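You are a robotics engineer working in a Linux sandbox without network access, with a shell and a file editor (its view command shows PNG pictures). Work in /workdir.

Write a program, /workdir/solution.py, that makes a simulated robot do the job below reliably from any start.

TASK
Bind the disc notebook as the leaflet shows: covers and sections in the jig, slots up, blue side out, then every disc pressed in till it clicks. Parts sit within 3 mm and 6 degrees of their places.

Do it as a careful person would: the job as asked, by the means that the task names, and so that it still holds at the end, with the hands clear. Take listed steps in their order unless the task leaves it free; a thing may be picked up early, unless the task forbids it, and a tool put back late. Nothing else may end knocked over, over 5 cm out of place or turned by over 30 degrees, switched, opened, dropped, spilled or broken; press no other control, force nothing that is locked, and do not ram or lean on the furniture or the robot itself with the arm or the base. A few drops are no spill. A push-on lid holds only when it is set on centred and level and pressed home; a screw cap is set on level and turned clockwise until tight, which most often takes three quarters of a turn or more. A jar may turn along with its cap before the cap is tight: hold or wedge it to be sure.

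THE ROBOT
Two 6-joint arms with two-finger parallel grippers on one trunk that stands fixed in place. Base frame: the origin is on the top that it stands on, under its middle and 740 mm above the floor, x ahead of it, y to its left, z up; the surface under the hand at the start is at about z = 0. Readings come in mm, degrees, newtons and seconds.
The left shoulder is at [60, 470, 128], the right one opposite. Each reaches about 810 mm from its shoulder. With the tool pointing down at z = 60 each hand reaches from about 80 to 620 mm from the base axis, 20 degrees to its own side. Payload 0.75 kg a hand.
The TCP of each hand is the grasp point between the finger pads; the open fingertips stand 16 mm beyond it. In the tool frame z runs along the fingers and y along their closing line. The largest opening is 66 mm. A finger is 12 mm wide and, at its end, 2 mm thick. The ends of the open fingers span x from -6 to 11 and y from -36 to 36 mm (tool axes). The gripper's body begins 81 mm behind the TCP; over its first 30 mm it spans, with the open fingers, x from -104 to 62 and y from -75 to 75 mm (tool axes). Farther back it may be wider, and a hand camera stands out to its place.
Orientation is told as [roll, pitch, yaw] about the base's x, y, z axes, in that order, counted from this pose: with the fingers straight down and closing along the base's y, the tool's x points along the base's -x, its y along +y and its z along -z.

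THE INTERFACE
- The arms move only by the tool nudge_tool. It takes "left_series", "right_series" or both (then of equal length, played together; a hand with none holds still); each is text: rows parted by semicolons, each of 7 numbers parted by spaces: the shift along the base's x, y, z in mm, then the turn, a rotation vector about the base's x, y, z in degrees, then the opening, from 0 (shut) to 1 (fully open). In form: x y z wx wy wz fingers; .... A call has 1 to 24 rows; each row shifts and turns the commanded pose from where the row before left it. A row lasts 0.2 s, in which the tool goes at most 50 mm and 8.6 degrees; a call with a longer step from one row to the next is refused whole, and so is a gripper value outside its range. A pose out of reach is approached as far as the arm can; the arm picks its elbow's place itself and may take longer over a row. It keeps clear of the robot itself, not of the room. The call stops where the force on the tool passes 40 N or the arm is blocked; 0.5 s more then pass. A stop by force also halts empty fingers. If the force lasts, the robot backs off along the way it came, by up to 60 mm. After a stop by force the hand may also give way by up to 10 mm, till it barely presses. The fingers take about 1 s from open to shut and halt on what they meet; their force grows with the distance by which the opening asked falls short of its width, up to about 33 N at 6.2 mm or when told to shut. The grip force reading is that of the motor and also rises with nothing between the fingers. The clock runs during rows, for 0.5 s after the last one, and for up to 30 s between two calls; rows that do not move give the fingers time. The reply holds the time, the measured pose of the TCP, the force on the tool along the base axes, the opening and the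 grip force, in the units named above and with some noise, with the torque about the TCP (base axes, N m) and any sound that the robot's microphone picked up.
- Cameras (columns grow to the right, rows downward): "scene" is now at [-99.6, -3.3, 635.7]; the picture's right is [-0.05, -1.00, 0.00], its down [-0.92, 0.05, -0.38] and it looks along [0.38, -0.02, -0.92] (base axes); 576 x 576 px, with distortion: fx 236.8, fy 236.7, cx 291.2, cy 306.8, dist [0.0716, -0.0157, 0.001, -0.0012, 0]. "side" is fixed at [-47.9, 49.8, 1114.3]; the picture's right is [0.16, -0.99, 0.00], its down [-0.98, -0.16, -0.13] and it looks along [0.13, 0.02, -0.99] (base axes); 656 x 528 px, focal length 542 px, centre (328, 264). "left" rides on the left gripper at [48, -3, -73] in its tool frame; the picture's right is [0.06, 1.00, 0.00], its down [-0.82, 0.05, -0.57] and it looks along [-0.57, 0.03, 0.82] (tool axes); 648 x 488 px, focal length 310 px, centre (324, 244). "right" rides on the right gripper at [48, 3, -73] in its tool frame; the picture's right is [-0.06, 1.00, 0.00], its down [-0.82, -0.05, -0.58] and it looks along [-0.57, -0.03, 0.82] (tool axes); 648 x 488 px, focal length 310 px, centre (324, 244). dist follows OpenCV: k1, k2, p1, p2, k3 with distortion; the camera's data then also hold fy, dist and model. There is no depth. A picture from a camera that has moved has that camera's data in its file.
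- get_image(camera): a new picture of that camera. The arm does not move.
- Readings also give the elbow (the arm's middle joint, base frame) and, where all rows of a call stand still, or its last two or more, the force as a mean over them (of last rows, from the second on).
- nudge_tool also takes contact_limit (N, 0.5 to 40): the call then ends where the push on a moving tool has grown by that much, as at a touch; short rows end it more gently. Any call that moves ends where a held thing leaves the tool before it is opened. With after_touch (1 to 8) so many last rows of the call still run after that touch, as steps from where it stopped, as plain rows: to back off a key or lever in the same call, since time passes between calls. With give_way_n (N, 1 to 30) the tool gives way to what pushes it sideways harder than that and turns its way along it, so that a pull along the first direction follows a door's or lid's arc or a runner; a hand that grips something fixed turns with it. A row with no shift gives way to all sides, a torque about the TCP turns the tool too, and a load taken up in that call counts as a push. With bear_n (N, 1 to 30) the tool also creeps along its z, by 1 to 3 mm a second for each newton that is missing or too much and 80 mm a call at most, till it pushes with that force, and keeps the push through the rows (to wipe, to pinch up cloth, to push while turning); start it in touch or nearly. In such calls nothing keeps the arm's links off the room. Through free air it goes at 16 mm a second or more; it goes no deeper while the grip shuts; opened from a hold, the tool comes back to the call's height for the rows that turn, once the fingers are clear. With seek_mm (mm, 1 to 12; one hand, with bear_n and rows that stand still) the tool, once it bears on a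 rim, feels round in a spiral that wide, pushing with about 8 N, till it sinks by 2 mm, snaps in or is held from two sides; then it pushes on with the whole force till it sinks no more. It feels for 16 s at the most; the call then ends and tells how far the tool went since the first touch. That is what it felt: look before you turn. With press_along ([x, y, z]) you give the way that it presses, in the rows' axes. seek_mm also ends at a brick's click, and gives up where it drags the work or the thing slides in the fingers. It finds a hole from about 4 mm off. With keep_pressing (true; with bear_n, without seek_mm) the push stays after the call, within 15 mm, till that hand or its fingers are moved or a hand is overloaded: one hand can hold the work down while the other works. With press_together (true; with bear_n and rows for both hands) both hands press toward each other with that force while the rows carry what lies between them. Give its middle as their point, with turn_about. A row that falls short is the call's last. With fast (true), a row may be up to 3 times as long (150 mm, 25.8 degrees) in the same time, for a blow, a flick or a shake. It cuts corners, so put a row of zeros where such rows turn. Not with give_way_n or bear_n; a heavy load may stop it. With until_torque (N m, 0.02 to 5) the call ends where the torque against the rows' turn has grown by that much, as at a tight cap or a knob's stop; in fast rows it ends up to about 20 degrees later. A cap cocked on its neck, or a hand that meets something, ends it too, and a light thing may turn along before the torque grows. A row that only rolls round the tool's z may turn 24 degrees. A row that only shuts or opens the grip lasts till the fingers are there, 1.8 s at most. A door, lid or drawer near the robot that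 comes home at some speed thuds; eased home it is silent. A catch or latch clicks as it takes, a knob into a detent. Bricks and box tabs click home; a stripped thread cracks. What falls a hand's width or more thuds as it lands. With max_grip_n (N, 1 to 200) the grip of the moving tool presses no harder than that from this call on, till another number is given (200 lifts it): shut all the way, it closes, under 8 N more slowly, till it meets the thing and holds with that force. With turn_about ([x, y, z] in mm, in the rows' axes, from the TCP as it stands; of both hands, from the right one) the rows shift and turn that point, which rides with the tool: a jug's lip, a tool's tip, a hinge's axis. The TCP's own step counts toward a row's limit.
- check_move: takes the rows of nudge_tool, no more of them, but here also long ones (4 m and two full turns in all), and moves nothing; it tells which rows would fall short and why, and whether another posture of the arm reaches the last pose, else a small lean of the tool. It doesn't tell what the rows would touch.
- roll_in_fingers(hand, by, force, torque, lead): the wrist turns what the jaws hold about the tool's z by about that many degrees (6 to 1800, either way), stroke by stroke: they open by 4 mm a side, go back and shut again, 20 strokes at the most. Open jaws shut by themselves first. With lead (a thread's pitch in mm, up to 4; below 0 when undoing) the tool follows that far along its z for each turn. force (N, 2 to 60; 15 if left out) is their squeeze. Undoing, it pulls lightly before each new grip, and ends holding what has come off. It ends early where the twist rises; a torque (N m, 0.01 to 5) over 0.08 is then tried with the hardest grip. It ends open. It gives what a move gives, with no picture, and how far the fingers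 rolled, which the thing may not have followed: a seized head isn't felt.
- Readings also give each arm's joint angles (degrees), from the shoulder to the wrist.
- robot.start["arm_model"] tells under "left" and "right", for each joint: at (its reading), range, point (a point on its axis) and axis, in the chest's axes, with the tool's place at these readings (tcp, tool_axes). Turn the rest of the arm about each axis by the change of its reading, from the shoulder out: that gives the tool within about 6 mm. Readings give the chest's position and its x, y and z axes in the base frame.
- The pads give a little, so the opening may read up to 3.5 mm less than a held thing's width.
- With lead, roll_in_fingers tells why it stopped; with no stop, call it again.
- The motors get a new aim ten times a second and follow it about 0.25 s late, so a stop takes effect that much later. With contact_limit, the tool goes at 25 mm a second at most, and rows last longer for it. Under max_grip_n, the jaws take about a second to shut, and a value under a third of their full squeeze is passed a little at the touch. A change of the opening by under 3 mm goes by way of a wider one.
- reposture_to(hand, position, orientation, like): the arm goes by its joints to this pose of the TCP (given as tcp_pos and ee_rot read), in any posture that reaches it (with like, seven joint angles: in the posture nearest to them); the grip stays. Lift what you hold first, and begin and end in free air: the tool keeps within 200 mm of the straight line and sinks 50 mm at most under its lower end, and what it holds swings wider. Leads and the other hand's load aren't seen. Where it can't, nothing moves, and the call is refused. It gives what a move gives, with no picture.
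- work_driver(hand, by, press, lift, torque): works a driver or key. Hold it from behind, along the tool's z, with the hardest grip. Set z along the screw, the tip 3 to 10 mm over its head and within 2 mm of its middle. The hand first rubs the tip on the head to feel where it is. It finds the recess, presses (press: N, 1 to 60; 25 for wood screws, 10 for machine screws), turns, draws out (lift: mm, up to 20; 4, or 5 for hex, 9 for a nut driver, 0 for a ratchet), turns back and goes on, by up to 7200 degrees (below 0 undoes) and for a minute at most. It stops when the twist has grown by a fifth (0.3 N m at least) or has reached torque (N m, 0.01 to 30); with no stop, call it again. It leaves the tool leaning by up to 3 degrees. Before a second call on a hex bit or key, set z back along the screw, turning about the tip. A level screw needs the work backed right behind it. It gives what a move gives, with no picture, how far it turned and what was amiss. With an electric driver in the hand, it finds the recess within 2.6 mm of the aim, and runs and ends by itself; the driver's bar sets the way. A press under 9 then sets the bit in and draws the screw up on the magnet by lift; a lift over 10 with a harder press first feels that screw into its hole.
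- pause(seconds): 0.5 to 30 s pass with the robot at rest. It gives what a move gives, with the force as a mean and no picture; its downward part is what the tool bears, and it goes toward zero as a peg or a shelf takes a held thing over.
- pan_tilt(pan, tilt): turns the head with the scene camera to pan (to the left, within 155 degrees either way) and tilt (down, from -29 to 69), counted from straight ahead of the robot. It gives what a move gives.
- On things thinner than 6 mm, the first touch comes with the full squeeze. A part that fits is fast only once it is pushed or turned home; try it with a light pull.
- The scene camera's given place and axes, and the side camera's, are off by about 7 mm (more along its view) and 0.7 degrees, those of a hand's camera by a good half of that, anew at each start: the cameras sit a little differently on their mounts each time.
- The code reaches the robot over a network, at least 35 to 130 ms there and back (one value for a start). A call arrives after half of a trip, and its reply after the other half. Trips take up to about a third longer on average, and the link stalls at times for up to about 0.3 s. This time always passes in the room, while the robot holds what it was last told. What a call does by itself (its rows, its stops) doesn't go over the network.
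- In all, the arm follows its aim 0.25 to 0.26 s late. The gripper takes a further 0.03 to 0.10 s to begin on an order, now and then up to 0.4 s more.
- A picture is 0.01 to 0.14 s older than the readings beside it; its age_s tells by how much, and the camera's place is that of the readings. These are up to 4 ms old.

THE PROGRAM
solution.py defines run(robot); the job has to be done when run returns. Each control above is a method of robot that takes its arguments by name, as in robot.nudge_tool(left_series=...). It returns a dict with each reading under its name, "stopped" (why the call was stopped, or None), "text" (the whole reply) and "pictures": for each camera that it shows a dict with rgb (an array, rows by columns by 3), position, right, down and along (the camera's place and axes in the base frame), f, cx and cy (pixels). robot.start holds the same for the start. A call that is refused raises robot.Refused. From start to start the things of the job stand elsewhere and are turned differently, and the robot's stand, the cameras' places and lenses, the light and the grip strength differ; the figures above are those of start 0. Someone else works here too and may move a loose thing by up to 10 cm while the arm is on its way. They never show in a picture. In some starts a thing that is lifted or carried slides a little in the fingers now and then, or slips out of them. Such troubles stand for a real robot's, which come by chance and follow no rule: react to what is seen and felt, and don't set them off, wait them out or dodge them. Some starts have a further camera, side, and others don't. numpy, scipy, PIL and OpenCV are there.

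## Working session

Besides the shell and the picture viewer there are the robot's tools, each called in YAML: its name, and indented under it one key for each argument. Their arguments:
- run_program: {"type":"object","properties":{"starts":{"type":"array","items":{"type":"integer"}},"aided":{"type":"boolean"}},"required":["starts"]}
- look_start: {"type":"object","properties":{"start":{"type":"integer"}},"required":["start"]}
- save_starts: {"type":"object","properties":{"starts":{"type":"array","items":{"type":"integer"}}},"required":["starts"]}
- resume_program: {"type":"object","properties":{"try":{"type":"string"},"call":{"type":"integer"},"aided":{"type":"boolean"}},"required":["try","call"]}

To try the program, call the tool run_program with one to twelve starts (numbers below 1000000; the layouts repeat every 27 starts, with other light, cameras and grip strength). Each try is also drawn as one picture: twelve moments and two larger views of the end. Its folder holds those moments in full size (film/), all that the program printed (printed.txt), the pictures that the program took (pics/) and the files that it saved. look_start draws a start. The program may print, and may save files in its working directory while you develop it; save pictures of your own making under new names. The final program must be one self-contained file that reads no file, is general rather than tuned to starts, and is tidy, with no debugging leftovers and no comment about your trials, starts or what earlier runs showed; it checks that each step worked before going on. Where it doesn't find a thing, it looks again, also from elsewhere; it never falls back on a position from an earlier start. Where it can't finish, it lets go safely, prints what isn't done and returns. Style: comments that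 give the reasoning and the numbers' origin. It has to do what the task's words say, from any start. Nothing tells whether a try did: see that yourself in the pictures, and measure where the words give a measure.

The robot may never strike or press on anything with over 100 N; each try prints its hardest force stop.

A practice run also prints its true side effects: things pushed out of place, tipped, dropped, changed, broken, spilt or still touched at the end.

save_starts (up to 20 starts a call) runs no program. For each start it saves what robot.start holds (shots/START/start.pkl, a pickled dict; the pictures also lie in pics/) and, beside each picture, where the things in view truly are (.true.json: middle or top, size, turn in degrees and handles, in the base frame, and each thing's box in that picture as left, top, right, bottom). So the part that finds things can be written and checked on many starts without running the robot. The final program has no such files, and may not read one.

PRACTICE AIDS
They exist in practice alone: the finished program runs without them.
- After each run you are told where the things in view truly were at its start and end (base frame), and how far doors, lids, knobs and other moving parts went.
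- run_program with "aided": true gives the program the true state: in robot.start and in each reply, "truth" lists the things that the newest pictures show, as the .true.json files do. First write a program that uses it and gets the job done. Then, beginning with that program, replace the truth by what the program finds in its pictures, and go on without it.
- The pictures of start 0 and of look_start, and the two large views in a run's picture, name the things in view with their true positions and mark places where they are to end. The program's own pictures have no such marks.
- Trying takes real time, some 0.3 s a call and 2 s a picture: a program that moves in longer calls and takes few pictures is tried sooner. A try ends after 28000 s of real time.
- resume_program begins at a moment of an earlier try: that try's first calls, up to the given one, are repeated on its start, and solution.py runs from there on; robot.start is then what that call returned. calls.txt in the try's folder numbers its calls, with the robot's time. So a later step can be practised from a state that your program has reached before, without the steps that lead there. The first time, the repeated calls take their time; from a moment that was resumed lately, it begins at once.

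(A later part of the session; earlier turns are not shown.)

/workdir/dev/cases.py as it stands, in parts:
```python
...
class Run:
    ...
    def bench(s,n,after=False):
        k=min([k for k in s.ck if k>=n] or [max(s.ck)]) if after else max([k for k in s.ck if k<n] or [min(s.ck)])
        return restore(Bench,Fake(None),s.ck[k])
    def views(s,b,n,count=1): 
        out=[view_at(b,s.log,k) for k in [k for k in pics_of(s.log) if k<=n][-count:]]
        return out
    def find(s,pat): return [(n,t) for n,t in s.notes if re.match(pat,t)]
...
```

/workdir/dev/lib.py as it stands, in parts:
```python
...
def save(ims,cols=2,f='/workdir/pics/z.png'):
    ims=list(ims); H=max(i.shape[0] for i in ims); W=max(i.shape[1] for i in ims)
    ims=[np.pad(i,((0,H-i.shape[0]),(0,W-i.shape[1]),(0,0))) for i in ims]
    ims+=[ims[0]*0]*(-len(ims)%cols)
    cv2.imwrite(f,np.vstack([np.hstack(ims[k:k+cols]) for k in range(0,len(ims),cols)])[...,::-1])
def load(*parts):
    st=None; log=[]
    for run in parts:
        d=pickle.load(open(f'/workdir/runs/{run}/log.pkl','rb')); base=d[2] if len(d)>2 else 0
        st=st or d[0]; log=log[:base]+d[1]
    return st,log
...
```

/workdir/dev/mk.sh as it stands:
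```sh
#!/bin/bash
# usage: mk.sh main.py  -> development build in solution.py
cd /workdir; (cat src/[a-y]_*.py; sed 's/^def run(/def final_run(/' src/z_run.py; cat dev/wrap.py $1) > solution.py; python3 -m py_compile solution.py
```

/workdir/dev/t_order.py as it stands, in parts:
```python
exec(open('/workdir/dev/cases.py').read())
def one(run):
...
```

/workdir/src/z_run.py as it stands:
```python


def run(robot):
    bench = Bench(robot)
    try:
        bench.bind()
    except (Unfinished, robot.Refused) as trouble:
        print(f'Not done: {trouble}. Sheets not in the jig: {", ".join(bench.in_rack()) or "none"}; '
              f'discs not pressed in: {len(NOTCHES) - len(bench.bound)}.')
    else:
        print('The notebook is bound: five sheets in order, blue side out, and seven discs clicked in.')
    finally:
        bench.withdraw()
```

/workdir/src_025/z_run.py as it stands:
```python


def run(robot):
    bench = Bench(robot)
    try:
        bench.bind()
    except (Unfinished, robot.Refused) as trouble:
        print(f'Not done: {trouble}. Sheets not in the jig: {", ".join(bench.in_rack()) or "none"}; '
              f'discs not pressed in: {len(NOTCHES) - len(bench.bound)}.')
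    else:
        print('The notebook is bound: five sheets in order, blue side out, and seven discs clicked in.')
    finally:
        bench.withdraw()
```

```bash
cd /workdir && python3 - <<'E'
import pickle
L=pickle.load(open('runs/026_start2020/log.pkl','rb'))[1]
for i in range(292,299):
    n,a,r=L[i][:3]
    print(i+1,n,{k:str(v)[:700] for k,v in a.items()})
    print('   ',{k:r.get(k) for k in ('time_s','right_tcp_pos','right_ee_rot','right_contact_force','right_ft_torque','right_opening','heard','stopped')})
print(L[296][2]['text'])
E
grep -h slid runs/02[2356]_*/notes.txt | wc -l; grep -H slid runs/02[2356]_*/notes.txt | cut -c6-150; grep -H thud runs/02[2356]_*/notes.txt
```

```text
293 nudge_tool {'right_series': '-0.091 -0.025 -2.683 -0.011 0.025 0.042 0.364; -0.155 -0.045 -4.459 -0.018 0.043 0.069 0.364; -0.160 -0.048 -4.461 -0.018 0.045 0.069 0.364; -0.098 -0.031 -2.686 -0.011 0.028 0.041 0.364; 0.000 0.000 0.000 0.000 0.000 0.000 0.364'}
    {'time_s': 536.4, 'right_tcp_pos': [20.6, -238.8, 59.6], 'right_ee_rot': [0.6, -3.5, 3.5], 'right_contact_force': [0.3, 1.5, 3.5], 'right_ft_torque': [-0.12, -0.01, 0.05], 'right_opening': 23.6, 'heard': None, 'stopped': None}
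294 nudge_tool {'right_series': '-0.100 -0.032 -2.687 -0.012 0.028 0.041 0.364; -0.170 -0.057 -4.467 -0.020 0.048 0.068 0.364; -0.175 -0.061 -4.469 -0.020 0.050 0.067 0.364; -0.108 -0.039 -2.691 -0.012 0.031 0.040 0.364; 0.000 0.000 0.000 0.000 0.000 0.000 0.364'}
    {'time_s': 538.0, 'right_tcp_pos': [19.2, -238.0, 46.3], 'right_ee_rot': [0.4, -3.2, 4.0], 'right_contact_force': [-0.5, 0.4, 3.4], 'right_ft_torque': [-0.07, -0.07, -0.06], 'right_opening': 23.6, 'heard': None, 'stopped': None}
295 nudge_tool {'right_series': '0.000 0.000 0.000 0.000 0.000 0.000 0.000; 0.000 0.000 0.000 0.000 0.000 0.000 0.000; 0.000 0.000 0.000 0.000 0.000 0.000 0.000'}
    {'time_s': 539.6, 'right_tcp_pos': [19.2, -238.7, 45.6], 'right_ee_rot': [0.3, -3.2, 4.1], 'right_contact_force': [-0.2, 1.0, 3.9], 'right_ft_torque': [-0.07, -0.01, -0.01], 'right_opening': 4.0, 'heard': None, 'stopped': None}
296 nudge_tool {'right_series': '-2.867 8.190 4.119 0.992 0.233 -0.067 0.000; -2.271 2.736 -0.028 0.024 0.012 0.001 0.000; -2.564 2.977 -0.033 -0.024 -0.002 -0.002 0.000; -2.150 2.358 -0.030 -0.083 -0.021 -0.006 0.000; -1.250 1.312 -0.018 -0.077 -0.022 -0.005 0.000; 0.000 0.000 0.000 0.000 0.000 0.000 0.000'}
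    {'time_s': 541.4, 'right_tcp_pos': [13.5, -228.7, 45.5], 'right_ee_rot': [0.2, -3.3, 3.3], 'right_contact_force': [3.3, -7.6, 1.7], 'right_ft_torque': [0.04, -0.04, -0.05], 'right_opening': 4.0, 'heard': None, 'stopped': None}
297 nudge_tool {'right_series': '-0.040 1.333 13.283 1.291 0.249 -0.092 0.000; 0.332 -0.192 7.234 0.030 -0.070 -0.092 0.000; 0.261 -0.163 5.849 0.024 -0.054 -0.076 0.000; 0.381 -0.264 8.932 0.034 -0.077 -0.119 0.000; 0.222 -0.186 5.830 0.020 -0.042 -0.082 0.000; 0.279 -0.250 7.558 0.025 -0.051 -0.107 0.000; 0.419 -0.413 11.913 0.036 -0.074 -0.169 0.000; 0.497 -0.559 15.215 0.041 -0.082 -0.218 0.000; 0.504 -0.658 16.963 0.040 -0.076 -0.243 0.000; 0.451 -0.687 16.905 0.034 -0.060 -0.242 0.000; 0.359 -0.634 15.065 0.025 -0.041 -0.215 0.000; 0.253 -0.506 11.732 0.017 -0.024 -0.167 0.000; 0.148 -0.324 7.415 0.009 -0.012 -0.105 0.000; 0.000 0.000 0.000 0.000 0.000 0.000 0.000'}
    {'time_s': 544.8, 'right_tcp_pos': [13.6, -228.4, 186.0], 'right_ee_rot': [1.6, -3.9, 2.1], 'right_contact_force': [-1.0, -0.5, -4.5], 'right_ft_torque': [0.1, -0.02, -0.01], 'right_opening': 4.0, 'heard': 'thud, thud, thud', 'stopped': None}
298 nudge_tool {'right_series': '11.776 7.003 -9.508 -1.873 -0.476 -0.450 0.000; 14.725 4.281 -0.021 -0.130 -0.042 -0.062 0.000; 18.963 5.045 -0.059 -0.285 -0.060 -0.085 0.000; 21.603 5.749 -0.104 -0.314 -0.044 -0.095 0.000; 22.416 5.993 -0.143 -0.308 -0.021 -0.098 0.000; 21.339 5.749 -0.164 -0.272 -0.001 -0.094 0.000; 18.515 5.040 -0.160 -0.218 0.014 -0.085 0.000; 14.323 3.934 -0.131 -0.156 0.017 -0.068 0.000; 9.245 2.531 -0.087 -0.103 0.015 -0.046 0.000; -3.361 10.451 -0.755 0.096 -0.016 0.109 0.000; -0.473 13.813 -1.105 0.075 -0.012 0.003 0.000; -0.861 16.602 -1.405 -0.219 0.061 -0.029 0.000; -0.670 20.654 -1.607 0.099 -0.023 -0.024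 0.000; -0.719 22.491 -1.718 0.102 -0.025 -0.047 0.000; -0.727 23.054 -1.728 0.099 -0.027 '}
    {'time_s': 549.6, 'right_tcp_pos': [157.4, 5.9, 159.2], 'right_ee_rot': [-1.7, -4.0, 0.4], 'right_contact_force': [-0.9, -10.8, -3.6], 'right_ft_torque': [0.09, 0.04, 0.07], 'right_opening': 4.0, 'heard': None, 'stopped': None}
299 get_image {'camera': 'right'}
    {'time_s': None, 'right_tcp_pos': None, 'right_ee_rot': None, 'right_contact_force': None, 'right_ft_torque': None, 'right_opening': None, 'heard': None, 'stopped': None}
time_s: 544.8
left_tcp_pos: [267.7, 444.4, 268.8]
left_ee_rot: [1.1, -0.3, 1.3]
left_contact_force: [-0.7, 0.5, 0.0]
left_ft_torque: [0.0, -0.01, 0.01]
left_opening: 66.0
left_grip_force: 0.1
left_joint angles: [8.2, -27.8, 0.0, 108.7, -1.2, 99.1, 9.2]
left_elbow: [-26.0, 482.0, 421.0]
right_tcp_pos: [13.6, -228.4, 186.0]
right_ee_rot: [1.6, -3.9, 2.1]
right_contact_force: [-1.0, -0.5, -4.5]
right_ft_torque: [0.1, -0.02, -0.01]
right_opening: 4.0
right_grip_force: 21.8
right_joint angles: [104.2, -21.4, 0.0, 119.8, -4.2, 80.8, 102.7]
right_elbow: [73.1, -522.0, 429.0]
right joints allow a turn about the tool's z of: [70.0, -270.0]
chest position: [-0.0, 0.2, 128.2]
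chest axes: [[1.0, 0.0, 0.0], [0.0, 1.0, 0.0], [0.0, 0.0, 1.0]]
head pan, tilt: [0.1, 68.1]
heard: thud, thud, thud
50
022_start32/notes.txt:[347] slid [ 0.00 12.00  0.00] [-0.13 -0.28  1.06 -0.48  0.14 -0.20] [1.0, -5.5, 0.9]
022_start39/notes.txt:[265] slid [ 18.00 -36.00   0.00] [-1.67  0.01 -1.06  0.29  0.32  0.27] [-2.6, 6.1, 2.5]
022_start39/notes.txt:[406] slid [-6.82 13.64 -0.00] [-0.00 -2.63  1.80 -0.62 -0.29 -0.13] [3.3, -6.1, -0.2]
022_start44/notes.txt:[274] slid [-6.00 12.00  0.00] [ 0.07 -1.05 -0.18 -0.53 -0.12 -0.34] [3.6, -6.1, 0.1]
022_start45/notes.txt:[273] slid [ 3.00 12.00  0.00] [ 0.99 -1.79  0.10 -0.31  0.08 -0.42] [-2.3, -7.3, 0.1]
022_start46/notes.txt:[263] slid [ 0.00 27.00  0.00] [-0.06 -0.87 -0.10 -0.18 -0.16  0.08] [-1.1, -6.7, -1.0]
022_start48/notes.txt:[271] slid [ 6.00 21.00  0.00] [-0.38 -2.94 -0.78 -0.64  0.48  0.13] [-3.1, -6.1, -0.8]
022_start48/notes.txt:[320] slid [ 3.00 12.00  0.00] [-0.22 -1.01 -0.04 -0.10  0.16 -0.36] [-2.9, -5.8, 1.3]
022_start48/notes.txt:[429] slid [-2.42 -8.88 -0.00] [ 0.64  1.54  2.99  0.73 -0.28  0.17] [1.4, 7.0, -0.3]
022_start51/notes.txt:[292] slid [-3.00 12.00  0.00] [ 0.18 -0.21 -0.43 -0.49  0.05 -0.32] [1.4, -6.4, -0.1]
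022_start52/notes.txt:[255] slid [ 0.00 12.00  0.00] [-0.02 -1.16 -0.04 -0.60  0.28 -0.03] [-0.1, -7.0, 0.5]
022_start53/notes.txt:[270] slid [12.00 15.00  0.00] [-0.84 -0.10  0.73 -0.32  0.32  0.22] [-4.4, -6.4, 2.1]
023_start1002/notes.txt:[325] slid [ 0.00 12.00  0.00] [ 0.83 -0.53  0.90 -0.53  0.19  0.03] [-0.8, -6.0, 0.4]
023_start1003/notes.txt:[273] slid [27.00 39.00  0.00] [-1.34  0.13  0.57 -0.43  0.02  0.09] [-3.0, -5.1, 0.0]
023_start1003/notes.txt:[414] slid [-12.77 -18.45  -0.00] [ 1.26  1.89  2.59  0.30 -0.43  0.16] [3.2, 5.8, -0.5]
023_start1005/notes.txt:[263] slid [9.00 9.00 0.00] [-0.99 -1.49 -2.58 -0.76  0.24  0.25] [-6.3, -5.8, 3.3]
023_start1005/notes.txt:[339] slid [9.00 6.00 0.00] [-1.18  0.43  0.31 -0.17 -0.20 -0.08] [-5.3, -3.8, 1.6]
023_start1007/notes.txt:[260] slid [ 0.00 12.00  0.00] [-0.31 -2.13 -2.31 -0.92 -0.09  0.32] [-0.5, -6.3, 0.1]
023_start1008/notes.txt:[295] slid [ 0.00 18.00  0.00] [-0.42 -2.21 -0.65 -0.30  0.48  0.31] [-1.3, -6.9, 1.0]
023_start1008/notes.txt:[321] slid [6.00 9.00 0.00] [-0.88 -3.32 -0.39 -0.45 -0.01  0.10] [-2.7, -6.3, -1.4]
023_start1010/notes.txt:[265] slid [15.00 27.00  0.00] [ 0.38 -0.79 -1.42 -0.36  0.28  0.06] [-4.4, -5.1, 1.9]
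023_start1010/notes.txt:[411] slid [-2.86 -5.15 -0.00] [-0.49  1.47  2.19  0.56  0.05 -0.03] [2.8, 5.6, -0.9]
023_start1011/notes.txt:[272] slid [ 21.00 -36.00   0.00] [-1.09 -0.25  0.48  0.30  0.12 -0.17] [-3.3, 4.9, 0.8]
023_start1011/notes.txt:[422] slid [-8.40 14.41 -0.00] [-0.04 -0.67  2.61 -0.71 -0.17 -0.06] [3.1, -5.7, -1.0]
025_start2013/notes.txt:[294] slid [ 3.00 21.00  0.00] [ 0.43 -0.15  0.33  0.05 -0.06  0.03] [-1.0, -5.9, -0.6]
025_start2013/notes.txt:[343] slid [-3.00  9.00  0.00] [ 0.82 -0.10  0.23  0.02  0.09  0.11] [0.4, -6.0, 1.0]
025_start2013/notes.txt:[439] slid [-0.00 -5.00 -0.00] [ 0.57  2.47  3.43  0.70 -0.25 -0.24] [1.4, 6.4, -0.7]
025_start2014/notes.txt:[296] slid [21.00 15.00  0.00] [-2.57 -0.63 -0.72 -0.03  0.19  0.10] [-5.7, -3.4, 1.0]
025_start2015/notes.txt:[261] slid [-6.00 12.00  0.00] [ 0.87 -1.36 -0.44 -0.29 -0.22 -0.13] [4.4, -6.0, 0.4]
025_start2016/notes.txt:[258] slid [ 0.00 12.00  0.00] [ 0.17 -1.43 -2.33 -0.84  0.03 -0.25] [-0.6, -6.8, 0.5]
025_start2017/notes.txt:[331] slid [ 0.00 27.00  0.00] [ 0.01 -1.50 -0.85 -0.51 -0.09  0.04] [-0.9, -7.3, -0.1]
025_start2019/notes.txt:[279] slid [ 6.00 21.00  0.00] [ 0.38 -1.39 -0.76 -0.52  0.30 -0.07] [-3.2, -6.1, -0.3]
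025_start2022/notes.txt:[271] slid [-3.00 12.00  0.00] [ 0.54 -1.33  0.12 -0.28  0.06  0.05] [1.5, -6.3, 0.6]
025_start2024/notes.txt:[272] slid [12.00 15.00  0.00] [-2.58 -1.01  0.42 -0.29  0.16  0.05] [-3.5, -5.5, 1.5]
026_start2014/notes.txt:[290] slid [21.00 15.00  0.00] [-0.94  0.62 -0.53 -0.14  0.30  0.14] [-4.5, -3.0, 0.4]
026_start2017/notes.txt:[281] slid [ 6.00 24.00  0.00] [-1.30  0.14 -0.56 -0.52 -0.02  0.19] [-0.8, -6.6, -0.6]
026_start2020/notes.txt:[269] slid [-30.00  27.00   0.00] [ 0.80 -0.60  0.26 -0.39  0.08  0.38] [1.4, -5.8, -0.8]
026_start2020/notes.txt:[296] slid [-9.00 12.00  0.00] [ 1.79 -1.79  0.65 -0.30 -0.07 -0.21] [3.3, -7.6, 1.7]
026_start2023/notes.txt:[267] slid [ 0.00 15.00  0.00] [-0.29 -2.49 -0.06 -0.41  0.03  0.12] [0.3, -7.8, 0.4]
026_start3024/notes.txt:[299] slid [ 9.00 27.00  0.00] [-0.64 -1.22  0.92 -0.08  0.10  0.04] [-1.0, -6.0, 0.2]
026_start3024/notes.txt:[379] slid [ 0.00 12.00  0.00] [-0.43  0.52 -0.34  0.00  0.02  0.12] [-0.9, -6.4, 0.1]
026_start3024/notes.txt:[458] slid [ -3.38 -14.64  -0.00] [0.96 0.90 1.59 0.45 0.20 0.38] [2.1, 6.5, -1.3]
026_start3026/notes.txt:[260] slid [-12.00  39.00   0.00] [ 0.89 -0.24  0.21 -0.30 -0.04  0.04] [0.0, -6.6, 0.6]
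026_start3026/notes.txt:[414] slid [  4.65 -15.11  -0.00] [-0.19  2.04  0.28  0.15 -0.19 -0.15] [-1.3, 5.6, -0.9]
026_start3027/notes.txt:[284] slid [ 0.00 12.00  0.00] [-0.11 -0.75  0.64 -0.38 -0.01  0.34] [0.5, -6.7, 0.0]
026_start3029/notes.txt:[301] slid [ 0.00 12.00  0.00] [ 0.41 -1.39 -0.64 -0.52 -0.09  0.09] [0.2, -5.1, -0.9]
026_start3036/notes.txt:[267] slid [ 18.00 -36.00   0.00] [-0.79  0.78 -0.33 -0.09  0.01  0.02] [-2.7, 6.0, 1.4]
026_start3036/notes.txt:[411] slid [-6.82 13.64 -0.00] [ 0.70 -1.66  3.03 -0.78 -0.35  0.20] [3.7, -5.1, -2.7]
026_start3049/notes.txt:[253] slid [ 0.00 12.00  0.00] [-0.12 -0.31  0.58 -0.34 -0.19 -0.16] [-1.9, -7.4, 0.1]
026_start3050/notes.txt:[274] slid [12.00 15.00  0.00] [-0.96 -0.82  0.53 -0.14  0.24 -0.02] [-5.0, -4.9, 0.7]
runs/026_start2020/notes.txt:[297] TEXT heard: thud, thud, thud
```

```bash
cd /workdir && cat > dev/m4.py <<'E'
def show(robot,label):
    r=robot.get_image(camera='scene')
    print(label)
    for t in r['truth']:
        if 'binding' in t['name'] or 'stand' in t['name'] or 'jig' in t['name'] or 'disc' in t['name']: print('   ',t['name'],t['centre'],t['yaw'],t['tilt'],t.get('foot_top_z'))
def main(robot):
    L=pickle.load(open('/workdir/runs/026_start2020/log.pkl','rb'))[1]
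    rows=L[296][1]['right_series'].split('; ')
    robot.pan_tilt(pan=-60,tilt=68)
    show(robot,'before')
    for a,b in ((0,1),(1,2),(2,3),(3,5),(5,8),(8,14)):
        r=robot.nudge_tool(right_series='; '.join(rows[a:b]))
        show(robot,f"{b} {r['right_tcp_pos']} {r['right_contact_force']} {r.get('heard')}")
E
dev/mk.sh dev/m4.py
```

```text
(no output)
```

resume_program:
  try: "026_start2020"
  call: 296
  aided: true

```text
start 2020: the program ran to its end; ended at 550 s after 14 calls; force stops 0; side effects: db disc1 is still touched; picture: runs/027_start2020/film.png
truly, at the start (base frame, mm): black back cover middle [36.0, 262.0, 62.0], turned -101.0 degrees; yellow leaf section middle [81.0, 252.0, 62.0], turned -101.0 degrees; white leaf section middle [170.0, 235.0, 62.0], turned -101.0 degrees; pink leaf section middle [-7.0, 270.0, 62.0], turned -101.0 degrees; blue front cover middle [127.0, 243.0, 62.0], turned -101.0 degrees; binding disc middle [45.0, -227.0, 32.0], turned -93.0 degrees; binding disc middle [43.0, -267.0, 32.0], turned -93.0 degrees; binding disc middle [40.0, -307.0, 32.0], turned -93.0 degrees; binding disc middle [38.0, -347.0, 32.0], turned -93.0 degrees; binding disc middle [114.0, -251.0, 32.0], turned -93.0 degrees; binding disc middle [111.0, -291.0, 32.0], turned -93.0 degrees; binding disc middle [109.0, -331.0, 32.0], turned -93.0 degrees; disc notebook leaflet middle [374.0, -106.0, 133.0], turned -76.0 degrees; sheet rack middle [81.0, 252.0, 21.0], turned -101.0 degrees; disc stand middle [75.0, -289.0, 11.0], turned -93.0 degrees; left clip middle [490.0, -453.0, 64.0], turned to -0.0 degrees (shut 0.0, open 100.0)
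truly, at the end (base frame, mm): black back cover middle [166.0, -50.0, 62.0], turned -90.0 degrees; yellow leaf section middle [160.0, -50.0, 62.0], turned -90.0 degrees; white leaf section middle [154.0, -50.0, 62.0], turned -90.0 degrees; pink leaf section middle [148.0, -50.0, 62.0], turned -90.0 degrees; blue front cover middle [144.0, -50.0, 62.0], turned -90.0 degrees; binding disc middle [27.0, -136.0, 3.0], turned -56.0 degrees; binding disc middle [8.0, -235.0, 172.0], turned -89.0 degrees; binding disc middle [8.0, -271.0, 32.0], turned -93.0 degrees; binding disc middle [5.0, -312.0, 32.0], turned -92.0 degrees; binding disc middle [154.0, 25.0, 120.0], turned -90.0 degrees; binding disc middle [78.0, -256.0, 32.0], turned -93.0 degrees; binding disc middle [75.0, -296.0, 32.0], turned -92.0 degrees; disc stand middle [42.0, -254.0, 11.0], turned -93.0 degrees; pen pot middle [510.0, 470.0, 49.0], turned -90.0 degrees; sheet rack middle [81.0, 253.0, 21.0], turned -101.0 degrees; disc notebook leaflet middle [374.0, -106.0, 133.0], turned -76.0 degrees
truly, parts that move: left clip turns from 0 (shut) to 100 (open) degrees: -0 at the start, -0 to -0 on the way, -0 at the end
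, 32.0] -92.0 11 [11.0, 53.0]
    disc stand [42.0, -254.0, 11.0] -93.0 0 [0.0, 22.0]
    disc notebook leaflet [374.0, -106.0, 133.0] -76.0 0 [0.0, 265.0]
3 [11.8, -227.0, 68.3] [0.5, -1.5, -4.8] None
    binding disc [27.0, -136.0, 3.0] -56.0 90 [0.0, 5.0]
    binding disc [8.0, -232.0, 55.0] -89.0 2 [36.0, 74.0]
    binding disc [8.0, -271.0, 32.0] -93.0 63 [8.0, 56.0]
    binding disc [5.0, -312.0, 32.0] -92.0 6 [12.0, 52.0]
    binding disc [154.0, 25.0, 120.0] -90.0 4 [101.0, 139.0]
    binding disc [78.0, -256.0, 32.0] -93.0 13 [10.0, 53.0]
    binding disc [75.0, -296.0, 32.0] -92.0 11 [11.0, 53.0]
    disc stand [42.0, -254.0, 11.0] -93.0 0 [0.0, 22.0]
    disc notebook leaflet [374.0, -106.0, 133.0] -76.0 0 [0.0, 265.0]
5 [11.7, -226.5, 83.1] [1.0, -0.4, -4.1] None
    binding disc [27.0, -136.0, 3.0] -56.0 90 [0.0, 5.0]
    binding disc [8.0, -232.0, 70.0] -89.0 2 [51.0, 89.0]
    binding disc [8.0, -271.0, 32.0] -93.0 63 [8.0, 56.0]
    binding disc [5.0, -312.0, 32.0] -92.0 6 [12.0, 52.0]
    binding disc [154.0, 25.0, 120.0] -90.0 4 [101.0, 139.0]
    binding disc [78.0, -256.0, 32.0] -93.0 13 [10.0, 53.0]
    binding disc [75.0, -296.0, 32.0] -92.0 11 [11.0, 53.0]
    disc stand [42.0, -254.0, 11.0] -93.0 0 [0.0, 22.0]
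    disc notebook leaflet [374.0, -106.0, 133.0] -76.0 0 [0.0, 265.0]
8 [12.3, -226.8, 117.5] [0.7, -0.9, -3.0] None
    binding disc [27.0, -136.0, 3.0] -56.0 90 [0.0, 5.0]
    binding disc [8.0, -233.0, 104.0] -89.0 2 [86.0, 123.0]
    binding disc [8.0, -271.0, 32.0] -93.0 63 [8.0, 56.0]
    binding disc [5.0, -312.0, 32.0] -92.0 6 [12.0, 52.0]
    binding disc [154.0, 25.0, 120.0] -90.0 4 [101.0, 139.0]
    binding disc [78.0, -256.0, 32.0] -93.0 13 [10.0, 53.0]
    binding disc [75.0, -296.0, 32.0] -92.0 11 [11.0, 53.0]
    disc stand [42.0, -254.0, 11.0] -93.0 0 [0.0, 22.0]
    disc notebook leaflet [374.0, -106.0, 133.0] -76.0 0 [0.0, 265.0]
14 [12.6, -227.8, 185.8] [0.6, -0.6, -3.9] None
    binding disc [27.0, -136.0, 3.0] -56.0 90 [0.0, 5.0]
    binding disc [8.0, -235.0, 172.0] -89.0 2 [153.0, 191.0]
    binding disc [8.0, -271.0, 32.0] -93.0 63 [8.0, 56.0]
    binding disc [5.0, -312.0, 32.0] -92.0 6 [12.0, 52.0]
    binding disc [154.0, 25.0, 120.0] -90.0 4 [101.0, 139.0]
    binding disc [78.0, -256.0, 32.0] -93.0 13 [10.0, 53.0]
    binding disc [75.0, -296.0, 32.0] -92.0 11 [11.0, 53.0]
    disc stand [42.0, -254.0, 11.0] -93.0 0 [0.0, 22.0]
    disc notebook leaflet [374.0, -106.0, 133.0] -76.0 0 [0.0, 265.0]
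```

```bash
cd /workdir && head -42 runs/027_start2020/printed.txt; ls runs/027_start2020/pics
```

```text
before
    binding disc [13.0, -195.0, 32.0] -93.0 1 [14.0, 50.0]
    binding disc [10.0, -234.0, 32.0] -90.0 3 [13.0, 51.0]
    binding disc [7.0, -274.0, 32.0] -93.0 6 [12.0, 52.0]
    binding disc [5.0, -314.0, 32.0] -93.0 9 [11.0, 52.0]
    binding disc [154.0, 25.0, 120.0] -90.0 4 [101.0, 139.0]
    binding disc [79.0, -258.0, 32.0] -94.0 0 [14.0, 50.0]
    binding disc [76.0, -298.0, 32.0] -93.0 3 [13.0, 51.0]
    disc stand [45.0, -256.0, 11.0] -94.0 0 [0.0, 22.0]
    disc notebook leaflet [374.0, -106.0, 133.0] -76.0 0 [0.0, 265.0]
1 [12.2, -228.0, 52.8] [2.4, -2.1, -6.3] None
    binding disc [14.0, -194.0, 39.0] -94.0 9 [18.0, 59.0]
    binding disc [9.0, -233.0, 40.0] -90.0 2 [21.0, 58.0]
    binding disc [6.0, -273.0, 39.0] -94.0 2 [20.0, 57.0]
    binding disc [4.0, -313.0, 39.0] -94.0 5 [19.0, 58.0]
    binding disc [154.0, 25.0, 120.0] -90.0 4 [101.0, 139.0]
    binding disc [80.0, -258.0, 34.0] -94.0 8 [13.0, 54.0]
    binding disc [77.0, -298.0, 34.0] -94.0 7 [14.0, 54.0]
    disc stand [42.0, -255.0, 15.0] -94.0 4 [0.0, 31.0]
    disc notebook leaflet [374.0, -106.0, 133.0] -76.0 0 [0.0, 265.0]
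2 [11.5, -226.1, 62.9] [1.0, -0.1, -4.3] None
    binding disc [27.0, -136.0, 3.0] 124.0 90 [0.0, 6.0]
    binding disc [8.0, -231.0, 50.0] -90.0 2 [31.0, 68.0]
    binding disc [8.0, -271.0, 32.0] -93.0 63 [8.0, 56.0]
    binding disc [3.0, -312.0, 32.0] -92.0 0 [14.0, 50.0]
    binding disc [154.0, 25.0, 120.0] -90.0 4 [101.0, 139.0]
    binding disc [78.0, -256.0, 32.0] -93.0 13 [10.0, 53.0]
    binding disc [75.0, -296.0, 32.0] -92.0 11 [11.0, 53.0]
    disc stand [42.0, -254.0, 11.0] -93.0 0 [0.0, 22.0]
    disc notebook leaflet [374.0, -106.0, 133.0] -76.0 0 [0.0, 265.0]
3 [11.8, -227.0, 68.3] [0.5, -1.5, -4.8] None
    binding disc [27.0, -136.0, 3.0] -56.0 90 [0.0, 5.0]
    binding disc [8.0, -232.0, 55.0] -89.0 2 [36.0, 74.0]
    binding disc [8.0, -271.0, 32.0] -93.0 63 [8.0, 56.0]
    binding disc [5.0, -312.0, 32.0] -92.0 6 [12.0, 52.0]
    binding disc [154.0, 25.0, 120.0] -90.0 4 [101.0, 139.0]
    binding disc [78.0, -256.0, 32.0] -93.0 13 [10.0, 53.0]
    binding disc [75.0, -296.0, 32.0] -92.0 11 [11.0, 53.0]
    disc stand [42.0, -254.0, 11.0] -93.0 0 [0.0, 22.0]
    disc notebook leaflet [374.0, -106.0, 133.0] -76.0 0 [0.0, 265.0]
5 [11.7, -226.5, 83.1] [1.0, -0.4, -4.1] None
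    binding disc [27.0, -136.0, 3.0] -56.0 90 [0.0, 5.0]
342_scene.json
342_scene.png
344_scene.json
344_scene.png
346_scene.json
346_scene.png
348_scene.json
348_scene.png
350_scene.json
350_scene.png
352_scene.json
352_scene.png
354_scene.json
354_scene.png
```

```bash
cd /workdir && ls start0 start0/pics shots | head -60; python3 -c "
import json,glob
for f in sorted(glob.glob('shots/0/pics/*scene*.true.json'))[:1]:
    d=json.load(open(f))
    print(json.dumps(d)[:3000])
"; cat dev/lib.py
```

```text
shots:
0
1
10
11
12
13
14
15
16
17
18
19
2
20
21
22
23
24
25
26
3
4
5
6
7
8
9

start0:
pics

start0/pics:
000_left.json
000_left.png
000_right.json
000_right.png
000_scene.json
000_scene.png
000_side.json
000_side.png
{"time_s": 0.0, "things": [{"name": "black back cover", "centre": [48.0, 201.0, 62.0], "size": [178.0, 2.0, 100.0], "yaw": -86.0, "tilt": 2, "foot_top_z": [12.0, 112.0], "box": [151, 333, 243, 352]}, {"name": "yellow leaf section", "centre": [94.0, 204.0, 62.0], "size": [178.0, 6.0, 100.0], "yaw": -86.0, "tilt": 0, "foot_top_z": [12.0, 112.0], "box": [154, 312, 242, 336]}, {"name": "white leaf section", "centre": [184.0, 210.0, 62.0], "size": [178.0, 6.0, 100.0], "yaw": -86.0, "tilt": 0, "foot_top_z": [12.0, 112.0], "box": [158, 278, 241, 303]}, {"name": "pink leaf section", "centre": [4.0, 198.0, 62.0], "size": [178.0, 6.0, 100.0], "yaw": -86.0, "tilt": 0, "foot_top_z": [12.0, 112.0], "box": [149, 350, 244, 370]}, {"name": "blue front cover", "centre": [140.0, 207.0, 62.0], "size": [178.0, 2.0, 100.0], "yaw": -86.0, "tilt": 2, "foot_top_z": [12.0, 112.0], "box": [156, 295, 241, 318]}, {"name": "binding disc", "centre": [72.0, -222.0, 32.0], "size": [5.0, 36.0, 36.0], "yaw": -111.0, "tilt": 4, "foot_top_z": [13.0, 51.0], "box": [365, 321, 372, 333]}, {"name":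 "binding disc", "centre": [58.0, -259.0, 32.0], "size": [5.0, 36.0, 36.0], "yaw": -111.0, "tilt": 4, "foot_top_z": [13.0, 51.0], "box": [381, 325, 388, 338]}, {"name": "binding disc", "centre": [43.0, -296.0, 32.0], "size": [5.0, 36.0, 36.0], "yaw": -111.0, "tilt": 4, "foot_top_z": [13.0, 51.0], "box": [396, 330, 404, 343]}, {"name": "binding disc", "centre": [29.0, -334.0, 32.0], "size": [5.0, 36.0, 36.0], "yaw": -111.0, "tilt": 4, "foot_top_z": [13.0, 51.0], "box": [413, 334, 420, 348]}, {"name": "binding disc", "centre": [130.0, -266.0, 32.0], "size": [5.0, 36.0, 36.0], "yaw": -111.0, "tilt": 4, "foot_top_z": [13.0, 51.0], "box": [378, 300, 384, 312]}, {"name": "binding disc", "centre": [116.0, -303.0, 32.0], "size": [5.0, 36.0, 36.0], "yaw": -111.0, "tilt": 4, "foot_top_z": [13.0, 51.0], "box": [392, 304, 400, 317]}, {"name": "binding disc", "centre": [101.0, -340.0, 32.0], "size": [5.0, 36.0, 36.0], "yaw": -111.0, "tilt": 4, "foot_top_z": [13.0, 51.0], "box": [407, 308, 416, 321]}, {"name": "disc notebook leaflet", "centre": [472.0, -106.0, 133.0], "size": [420.0, 193.0, 265.0], "yaw": -105.0, "tilt": 0, "foot_top_z": [0.0, 265.0], "box": [238, 105, 415, 251]}, {"name": "disc stand", "centre": [82.0, -290.0, 11.0], "size": [170.0, 124.0, 22.0], "yaw": -111.0, "tilt": 0, "foot_top_z": [0.0, 22.0], "box": [354, 296, 426, 357]}, {"name": "pen pot", "centre": [560.0, 470.0, 49.0], "size": [80.0, 80.0, 98.0], "yaw": -90.0, "tilt": 0, "foot_top_z": [0.0, 98.0], "box": [102, 166, 151, 213]}, {"name": "left clip", "centre": [539.0, -453.0, 64.0], "handles": [[539.0, -452.0, 50.0]], "moves": "turns", "axis": [0.98, 0.21, 0.0], "pivot": [540.0, -454.0, 78.0], "now": -0.0, "shut_open": [0.0, 100.0], "box": [412, 171, 425, 191]}]}
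import sys,pickle,json,time,os,glob
exec(''.join(open(f).read() for f in sorted(glob.glob('/workdir/src/[a-y]_*.py'))))
np.set_printoptions(precision=2,suppress=True,linewidth=190,floatmode='fixed')
def truth(i):
    t={}
    for c in ['scene','side','left','right']:
        f=f'/workdir/shots/{i}/pics/000_{c}.true.json'
        if os.path.exists(f):
            for th in json.load(open(f))['things']: t[(th['name'],tuple(th['centre']))]=th
    return list(t.values())
class Fake:
    def __init__(s,st): s.start=st
def draw(view,items,s=2,pts=()):
    im=cv2.resize(view.rgb,None,fx=s,fy=s,interpolation=cv2.INTER_CUBIC)
    h=cv2.resize(view.hidden.astype(np.uint8),None,fx=s,fy=s); im[(cv2.dilate(h,np.ones((3,3)))-h)>0]=(255,0,255)
    for it in items:
        _,px,_=it[0].outline(view,it[1],it[2] if len(it)>2 else ())
        for p in px: cv2.circle(im,tuple(np.round((p+.5)*s-.5).astype(int)),1,(0,255,0),-1)
    for p in pts: cv2.circle(im,tuple(np.round((view.project(np.array(p,float))+.5)*s-.5).astype(int)),2,(0,255,255),-1)
    return im
def save(ims,cols=2,f='/workdir/pics/z.png'):
    ims=list(ims); H=max(i.shape[0] for i in ims); W=max(i.shape[1] for i in ims)
    ims=[np.pad(i,((0,H-i.shape[0]),(0,W-i.shape[1]),(0,0))) for i in ims]
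    ims+=[ims[0]*0]*(-len(ims)%cols)
    cv2.imwrite(f,np.vstack([np.hstack(ims[k:k+cols]) for k in range(0,len(ims),cols)])[...,::-1])
def load(*parts):
    st=None; log=[]
    for run in parts:
        d=pickle.load(open(f'/workdir/runs/{run}/log.pkl','rb')); base=d[2] if len(d)>2 else 0
        st=st or d[0]; log=log[:base]+d[1]
    return st,log
exec(open('/workdir/dev/wrap.py').read())
def state(run,n,cls=None):
    return restore(cls or Bench,Fake(None),pickle.load(open(f'/workdir/runs/{run}/check.pkl','rb'))[n])
def view_at(b,log,n):
    """view of call n (1-based) with the bench's calibration"""
    name,k,r=log[n-1]; b.link.now=[x[2] for x in log[:n] if 'left_tcp_pos' in x[2]][-1]
    b.link.picture=lambda c:r['pictures'][c]
    return b.arms[k['camera']].look() if k['camera'] in b.arms else View(r['pictures'][k['camera']])
def pics_of(log,first=1,cam=None): return [i+1 for i,x in enumerate(log) if x[0]=='get_image' and i+1>=first and cam in(None,x[1]['camera'])]
```

View /workdir/start0/pics/000_scene.png

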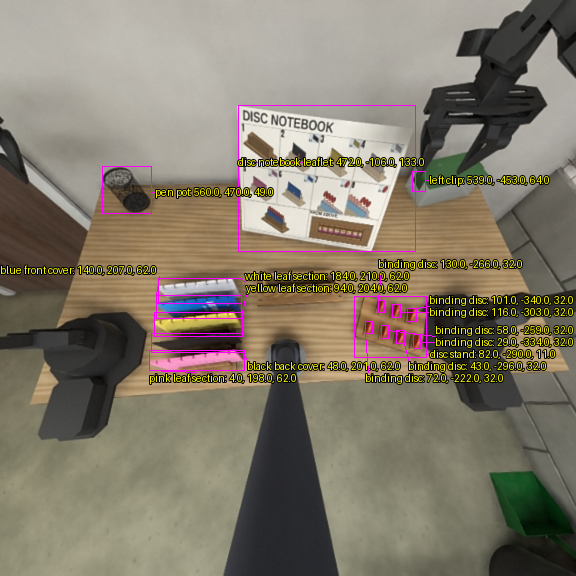

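```bash
cd /workdir && cat src/c_scene.py | sed -n 1,279p
```

```text
# ------------------------------------------------------------ finding things

def colour_maps(view):
    """For each colour of the job, how well each pixel has it, from 0 to 1.

    Hue and saturation are taken after scaling the channels so that the table's wood, the commonest
    warm colour around the robot's foot, has its usual tint; that removes the camera's colour cast.
    """
    rgb = cv2.GaussianBlur(view.rgb.astype(np.float32), (0, 0), 0.6) + 1
    pixels = view.project(lattice(np.arange(0, 400, 8), np.arange(-400, 401, 8), [0]))
    some = at_pixels(rgb, pixels[view.shows(pixels)])
    green, blue = some[:, 1] / some[:, 0], some[:, 2] / some[:, 0]
    woody = (green > 0.62) & (green < 0.95) & (blue > 0.35) & (blue < green - 0.12) & (some[:, 0] > 60)
    wood = np.median(some[woody], 0) if woody.sum() > 50 else np.array([160.0, 128, 88])
    rgb *= (np.array([1.0, 0.80, 0.55]) / wood).astype(np.float32)
    hue, saturation, value = cv2.split(cv2.cvtColor(rgb, cv2.COLOR_RGB2HSV))

    def rising(x, low, high):
        return np.clip((x - low) / (high - low), 0, 1)

    def near(middle, width):
        return rising(np.abs((hue - middle + 180) % 360 - 180), width + 6, width)

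    lit = rising(value, 0.15, 0.3)
    return {
        'red': near(5, 11) * rising(saturation, 0.32, 0.5) * lit,
        'pink': near(335, 18) * rising(saturation, 0.15, 0.3) * lit,
        'yellow': near(54, 9) * rising(saturation, 0.38, 0.5) * lit,
        'blue': near(218, 22) * rising(saturation, 0.18, 0.35) * lit,
        'white': rising(saturation, 0.22, 0.14) * rising(value, 0.75, 1.0),
        'black': rising(value + 0.5 * saturation, 0.8, 0.55),
        'wood': near(33, 9) * rising(saturation, 0.25, 0.35) * rising(saturation, 0.8, 0.7) * rising(value, 0.2, 0.4),
        'steel': rising(saturation, 0.3, 0.18) * rising(value, 0.3, 0.45),
        'dark': rising(value, 0.6, 0.15),
    }


def spread_out(grid, points):
    """Model points at each (x, y, yaw) of the grid: an array of grid by points by 3."""
    c, s = np.cos(np.radians(grid[:, 2:])), np.sin(np.radians(grid[:, 2:]))
    x, y, z = np.asarray(points, float).T
    return np.stack([grid[:, :1] + c * x - s * y, grid[:, 1:2] + s * x + c * y, np.tile(z, (len(grid), 1))], -1)


def search(score, xs, ys, yaws, keep=1):
    """The best distinct (x, y, yaw) on a grid, each refined, as (score, place) from the best down."""
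    grid = np.stack(np.meshgrid(xs, ys, yaws, indexing='ij'), -1).reshape(-1, 3).astype(float)
    scores = np.concatenate([score(grid[k:k + 4000]) for k in range(0, len(grid), 4000)])
    steps = np.array([axis[1] - axis[0] if len(axis) > 1 else 0 for axis in (xs, ys, yaws)], float)
    nearby = lattice(*[(0, -1, 1, -2, 2)] * 3) * steps
    found = []
    for _ in range(keep):
        place = grid[np.argmax(scores)]
        scores[np.linalg.norm(grid[:, :2] - place[:2], axis=1) < 15] = -np.inf
        for size in (0.5, 0.25, 0.1):
            trial = place + nearby * size
            results = score(trial)
            place = trial[np.argmax(results)]
        found.append((float(results.max()), place))
    return sorted(found, key=lambda item: -item[0])


def around(T, shift, angle):
    """Axes for a search within `shift` mm and `angle` degrees of a pose."""
    steps = np.arange(-shift, shift + 1, 4 if shift < 50 else 6)
    return T[0, 3] + steps, T[1, 3] + steps, yaw_of(T) + np.arange(-angle, angle + 1, 2 if shift < 50 else 4)


def colour_score(view, groups):
    """Score function from (map, model points, weight) groups: the weighted means of the maps there."""
    def score(grid):
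        total = 0
        for image, points, weight in groups:
            pixels = view.project(spread_out(grid, points))
            shown = view.shows(pixels, 0)
            # Points out of sight count as nothing only once most of them are.
            total = total + weight * (at_pixels(image, pixels) * shown).sum(1) / np.maximum(shown.sum(1), 0.6 * len(points))
        return total
    return score


def edge_evidence(view, shape, T):
    """Mean contrast across the shape's edges, each point capped so that no single edge decides."""
    seen, pixels, normals = shape.outline(view, T)
    if len(seen) < 0.25 * len(shape.points):
        return 0.0
    return float(np.mean(np.minimum(find_edges(view, pixels, normals, 1)[1], 0.8)))


def jig_score(view, maps, rise=0.0):
    """Score function for the jig: a dark slot within a wooden rim, and four bright screws."""
    along, up = np.linspace(-80, 80, 9), (0, 0, rise)
    dark = cv2.GaussianBlur(maps['dark'], (0, 0), 1.0)
    rim = np.r_[lattice(along, (-21, 21), [MOUTH[2]]), lattice((-99, 99), (-15, 0, 15), [MOUTH[2]])] + up
    plate = lattice((-115, 115), (-20, 0, 20), [PLATE[2]]) + up
    size = view.focal[0] / view.T[2, 3]     # pixels per mm, roughly
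    spots = cv2.GaussianBlur(maps['steel'], (0, 0), 3 * size) - cv2.GaussianBlur(maps['steel'], (0, 0), 8 * size)
    return colour_score(view, [(dark, lattice(along, [0], [45]) + up, 1.5), (dark, rim, -1.5),
                               (maps['wood'], rim, 0.7), (maps['wood'], plate, 0.3), (spots, SCREWS + up, 3.0)])


def jig_candidates(view):
    """Poses of the jig in a wide view, likeliest first."""
    score = jig_score(view, colour_maps(view))
    found = []
    for fit, (x, y, yaw) in search(score, np.arange(50, 420, 7), np.arange(-250, 251, 10), np.arange(0, 180, 6), 6):
        # The slot's dark part shifts with the light, so the edges get several starts across it.
        for across in (-8, 0, 8):
            T = upright(x, y, 0, yaw) @ pose((0, across, 0))
            T = track([view], JIG, T, (30, 30, 4, 0.5, 0.5, 10), (4, 3, 2, 1.5)).T
            found.append((edge_evidence(view, JIG, T) + 0.2 * fit, T))
    distinct = []
    for _, T in sorted(found, key=lambda item: -item[0]):
        if all(np.linalg.norm(T[:2, 3] - other[:2, 3]) > 40 for other in distinct):
            distinct.append(T)
    return distinct


def find_stand(views, pockets, near=None):
    """The disc stand, by the red discs in the given pockets. Returns its pose and how red these are (0 to 1).

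    The pockets repeat every 40 mm, so red counts against a pose wherever that has no disc: in the
    gaps, in the empty pockets and beyond the rows' ends.
    """
    reds = [cv2.GaussianBlur(cv2.dilate(colour_maps(view)['red'], np.ones((2, 2))), (0, 0),
                             2.5 * view.focal[0] / view.T[2, 3]) for view in views]      # by about 2.5 mm
    spots = np.array([(0, 0, 14), (0, -10, 10), (0, 10, 10), (0, 0, 4)])
    vacant = np.r_[np.delete(POCKETS, pockets, 0), POCKETS[[0, 4]] - (40, 0, 0), POCKETS[[3, 6]] + (40, 0, 0)]
    on = (POCKETS[pockets][:, None] + spots).reshape(-1, 3)
    off = np.r_[(vacant[:, None] + spots[1:3]).reshape(-1, 3),
                (POCKETS[:, None] + [(-20, 0, 8), (20, 0, 8)]).reshape(-1, 3)]

    def tally(grid, points):
        """For each place of the grid, the sum of red over the points in sight, and their number."""
        red = count = 0
        for view, image in zip(views, reds):
            pixels = view.project(spread_out(grid, points))
            shown = view.shows(pixels, 0)
            red, count = red + (at_pixels(image, pixels) * shown).sum(1), count + shown.sum(1)
        return red, count

    def score(grid):
        # In the whole table, only places near something red are worth the full test.
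        worth = tally(grid, on[:1])[0] > (0.15 if near is None else -1)
        result, (red, count) = np.full(len(grid), -1e3), tally(grid[worth], on)
        result[worth] = red - 0.3 * count - 1.2 * tally(grid[worth], off)[0]
        return result

    axes = (np.arange(-40, 420, 8), np.arange(-440, 441, 8), np.arange(0, 360, 6)) if near is None else around(*near)
    _, place = search(score, *axes, keep=3)[0]
    red, count = tally(place[None], on)
    return upright(place[0], place[1], 0, place[2]), float(red[0] / max(count[0], len(spots)))


def find_rack(view, colours, bays=None, near=None):
    """The rack, by the coloured top edges of the sheets in it.

    Its frame has x along the sheets and y across the bays. Without `bays` (colour: bay number, -2
    to 2) every order of the colours is tried. Returns its pose, the bays and the score (0 to 1).
    """
    maps = colour_maps(view)
    # Black and white are common in the room as well, so they say less.
    weights = np.array([0.4 if colour in ('black', 'white') else 1.0 for colour in colours])
    stack = np.dstack([cv2.GaussianBlur(maps[colour], (0, 0), 0.8) for colour in colours]) * weights / weights.sum()
    along = np.linspace(-80, 80, 6)
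    on = lattice(along, [0], (TOP - 2, TOP - 12))
    off = np.r_[lattice(along, [0], [TOP + 12]), lattice((-98, 98), [0], (TOP - 2, TOP - 12))]
    points = np.concatenate([np.r_[on, off] + (0, RACK_PITCH * bay, 0) for bay in range(-2, 3)])
    signs = np.r_[np.full(len(on), 1 / len(on)), np.full(len(off), -0.8 / len(off))]
    orders = np.array([[bays[colour] + 2 for colour in colours]] if bays
                      else list(itertools.permutations(range(5), len(colours))))

    def by_order(grid):
        pixels = view.project(spread_out(grid, points))
        values = at_pixels(stack, pixels) * view.shows(pixels, 0)[..., None]
        fits = np.einsum('gbpc,p->gbc', values.reshape(len(grid), 5, len(signs), -1), signs)
        return fits[:, orders, np.arange(len(colours))].sum(-1)

    if near is None:
        axes = np.arange(0, 400, 8), np.arange(-400, 401, 12), np.arange(0, 360 if bays else 180, 5)
        coloured = stack[..., weights == 1].sum(-1)
        coloured = cv2.dilate(coloured, np.ones((7, 7))) > 0.5 / weights.sum()
        middles = lattice([0], RACK_PITCH * np.arange(-2, 3), [TOP - 5])

        def score(grid):
            # Only places with a strong colour in some bay are worth the full test.
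            worth = at_pixels(coloured, view.project(spread_out(grid, middles))).sum(1) >= min(2, len(colours))
            result = np.full(len(grid), -1.0)
            result[worth] = by_order(grid[worth]).max(1) if worth.any() else 0
            return result
    else:
        axes = around(*near)

        def score(grid):
            return by_order(grid).max(1)
    fit, place = search(score, *axes, keep=4)[0]
    order = orders[np.argmax(by_order(place[None])[0])] - 2
    return upright(place[0], place[1], 0, place[2]), dict(zip(colours, order.tolist())), fit


def colour_at(views, colour, points, hidden_by=()):
    """How well the model points that the views show have a colour, from 0 to 1."""
    values = [[]]
    for view in views:
        pixels = view.project(points)
        seen = view.shows(pixels) & ~blocked(points, view.T[:3, 3], hidden_by)
        values.append(at_pixels(colour_maps(view)[colour], pixels[seen]))
    values = np.concatenate(values)
    return float(values.mean()) if len(values) else 0.0


def find_pack(view, jig, front, last, discs=()):
    """The middle of the white section's top edge, as x and y in the jig's frame, and a score.

    Across the slot it lies between a step to pink and a step to yellow; along it, the notches are
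    dark lines. Only steps count, since the discs tint and shade the sheets. `last` is where it
    was, and `discs` are the poses of the discs that hide parts of it.
    """
    red, green, blue = cv2.split(2 * np.log(view.soft + 2))
    pink, yellow, light = np.clip(red - green, -0.2, 0.6), np.clip(green - blue, -0.2, 0.8), view.soft.max(2)
    lines = np.clip((cv2.GaussianBlur(light, (0, 0), 5) - cv2.GaussianBlur(light, (0, 0), 1.2)) / 2, -1, 1)
    solids = [solid for T in discs for solid in placed(T, DISC.solids)]

    def in_sight(xs):
        points = carry(jig, lattice(xs, [last[1]], [TOP])[:, None] + lattice((-2, 2), (-5, 0, 5), [0])).reshape(-1, 3)
        seen = view.shows(view.project(points)) & ~blocked(points, view.T[:3, 3], solids)
        return xs[seen.reshape(len(xs), -1).all(1)]

    def mean(image, xs, ys, shifts):
        if len(xs) == 0:
            return np.zeros(len(shifts))
        return between_pixels(image, view.project(carry(jig, lattice(xs, ys, [TOP]) + shifts[:, None]))).mean(1)

    tabs, notches = in_sight((TABS[:, :1] + np.arange(-4, 5, 2)).ravel()), in_sight(NOTCHES)
    ys, step = lattice([last[0]], np.arange(-12, 12.01, 0.1), [0]), np.array([0.5, 1.2, 2.0])
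    across = sum(mean(image, tabs, side * (3 + step), ys) - mean(image, tabs, side * (3 - step), ys)
                 for image, side in ((pink, front), (yellow, -front)))
    xs = lattice(np.arange(-4, 4.01, 0.1), [ys[np.argmax(across), 1]], [-1])
    along = mean(lines, notches, np.arange(-7, 8, 2), xs) - 0.01 * (xs[:, 0] - last[0]) ** 2
    return xs[np.argmax(along), :2], float(across.max())


def held_disc(view, tool, last):
    """The middle of the disc between the pads in the tool frame, or None. `last` is where it was.

    The hand's camera lies in the disc's plane, so it sees a red bar whose two ends are tangents.
    """
    eye = carry(inverse(tool), view.T[:3, 3]) * (1, 0, 1)
    pads = np.array([PAD_X, 0, TIP - 2]) - eye
    angles = np.arctan2(pads[0], pads[2]) + np.radians(np.arange(-25, 25.01, 0.05))
    rays = np.column_stack([np.sin(angles), 0 * angles, np.cos(angles)])
    # A strip of the picture along the bar, 12 rows and 5 columns to the millimetre.
    across = np.arange(-3, 3.01, 0.2)
    points = eye + np.linalg.norm(pads) * rays[:, None] + lattice([0], across, [0])
    strip = between_pixels(view.soft, view.project(carry(tool, points)))
    # The disc's lit end has 0.6 by this measure and its shaded end 0.3; pink has up to 0.25 and wood 0.1.
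    redness = np.log(strip[..., 0] + 1) - np.log(strip[..., 1:].max(2) + 1)
    redness = np.maximum(redness - np.interp(np.arange(len(rays)), (400, 600), (0.1, 0.25))[:, None], 0)
    # The rim mirrors what is behind it, and that has edges of its own. So each end is matched by its
    # whole outline: flat over 2 mm and then chamfered, with the redder side inward.
    slope = np.minimum(np.linalg.norm(np.roll(strip, 3, 0) - np.roll(strip, -3, 0), axis=2), 2.0)
    fall = np.clip(np.roll(redness, 4, 0) - np.roll(redness, -4, 0), -0.3, 0.3)
    columns = np.arange(4, len(across) - 4)
    chamfer = np.round(12 * np.maximum(np.abs(across[columns]) - 1, 0)).astype(int)
    centres = lattice(PAD_X + np.arange(-14, 14, 0.2), [0], np.arange(TIP - 14, TIP + 16, 0.2))
    sight = centres - eye
    middle, half = np.arctan2(sight[:, 0], sight[:, 2]), np.arcsin(DISC_RADIUS / np.linalg.norm(sight, axis=1))
    # The red between the ends counts, and what is not red counts against; a long slide is unlikely.
    red = np.cumsum(np.clip((redness[:, np.abs(across) < 1.5].mean(1) - 0.08) / 0.08, -1, 1))
    score = -0.4 * np.log(1 + ((centres - last) ** 2).sum(1) / 4)
    filled = 0
    for way in (-1, 1):
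        rows = np.clip(np.arange(len(rays))[:, None] - way * chamfer, 0, len(rays) - 1)
        match = np.max([(slope + 8 * way * fall)[rows, columns + shift].mean(1) for shift in range(-4, 5)], 0)
        score += np.interp(middle + way * half, angles, match)
        filled += way * np.interp(middle + way * half, angles, red)
    best = np.argmax(score + filled / 100)
    return centres[best] if filled[best] > 100 else None
```

```bash
cd /workdir && cat > dev/t_x.py <<'E'
exec(open('/workdir/dev/cases.py').read())
R=Run('026_start2020')
n=R.find('disc 5 ')[0][0]
b=R.bench(n); vs=R.views(b,R.find('disc 2 ')[0][0],2)
ims=[cv2.resize(v.rgb[0:300,100:520],None,fx=3,fy=3,interpolation=cv2.INTER_CUBIC) for v in vs[:1]]
R=Run('026_start3036'); n=R.find('disc \d \[')[4][0]; b=R.bench(n); vs=R.views(b,n,2)
ims+=[cv2.resize(v.rgb[0:300,100:520],None,fx=3,fy=3,interpolation=cv2.INTER_CUBIC) for v in vs[:1]]
save(ims,1)
E
python3 dev/t_x.py
```

```text
/workdir/dev/t_x.py:6: SyntaxWarning: invalid escape sequence '\d'
  R=Run('026_start3036'); n=R.find('disc \d \[')[4][0]; b=R.bench(n); vs=R.views(b,n,2)
```

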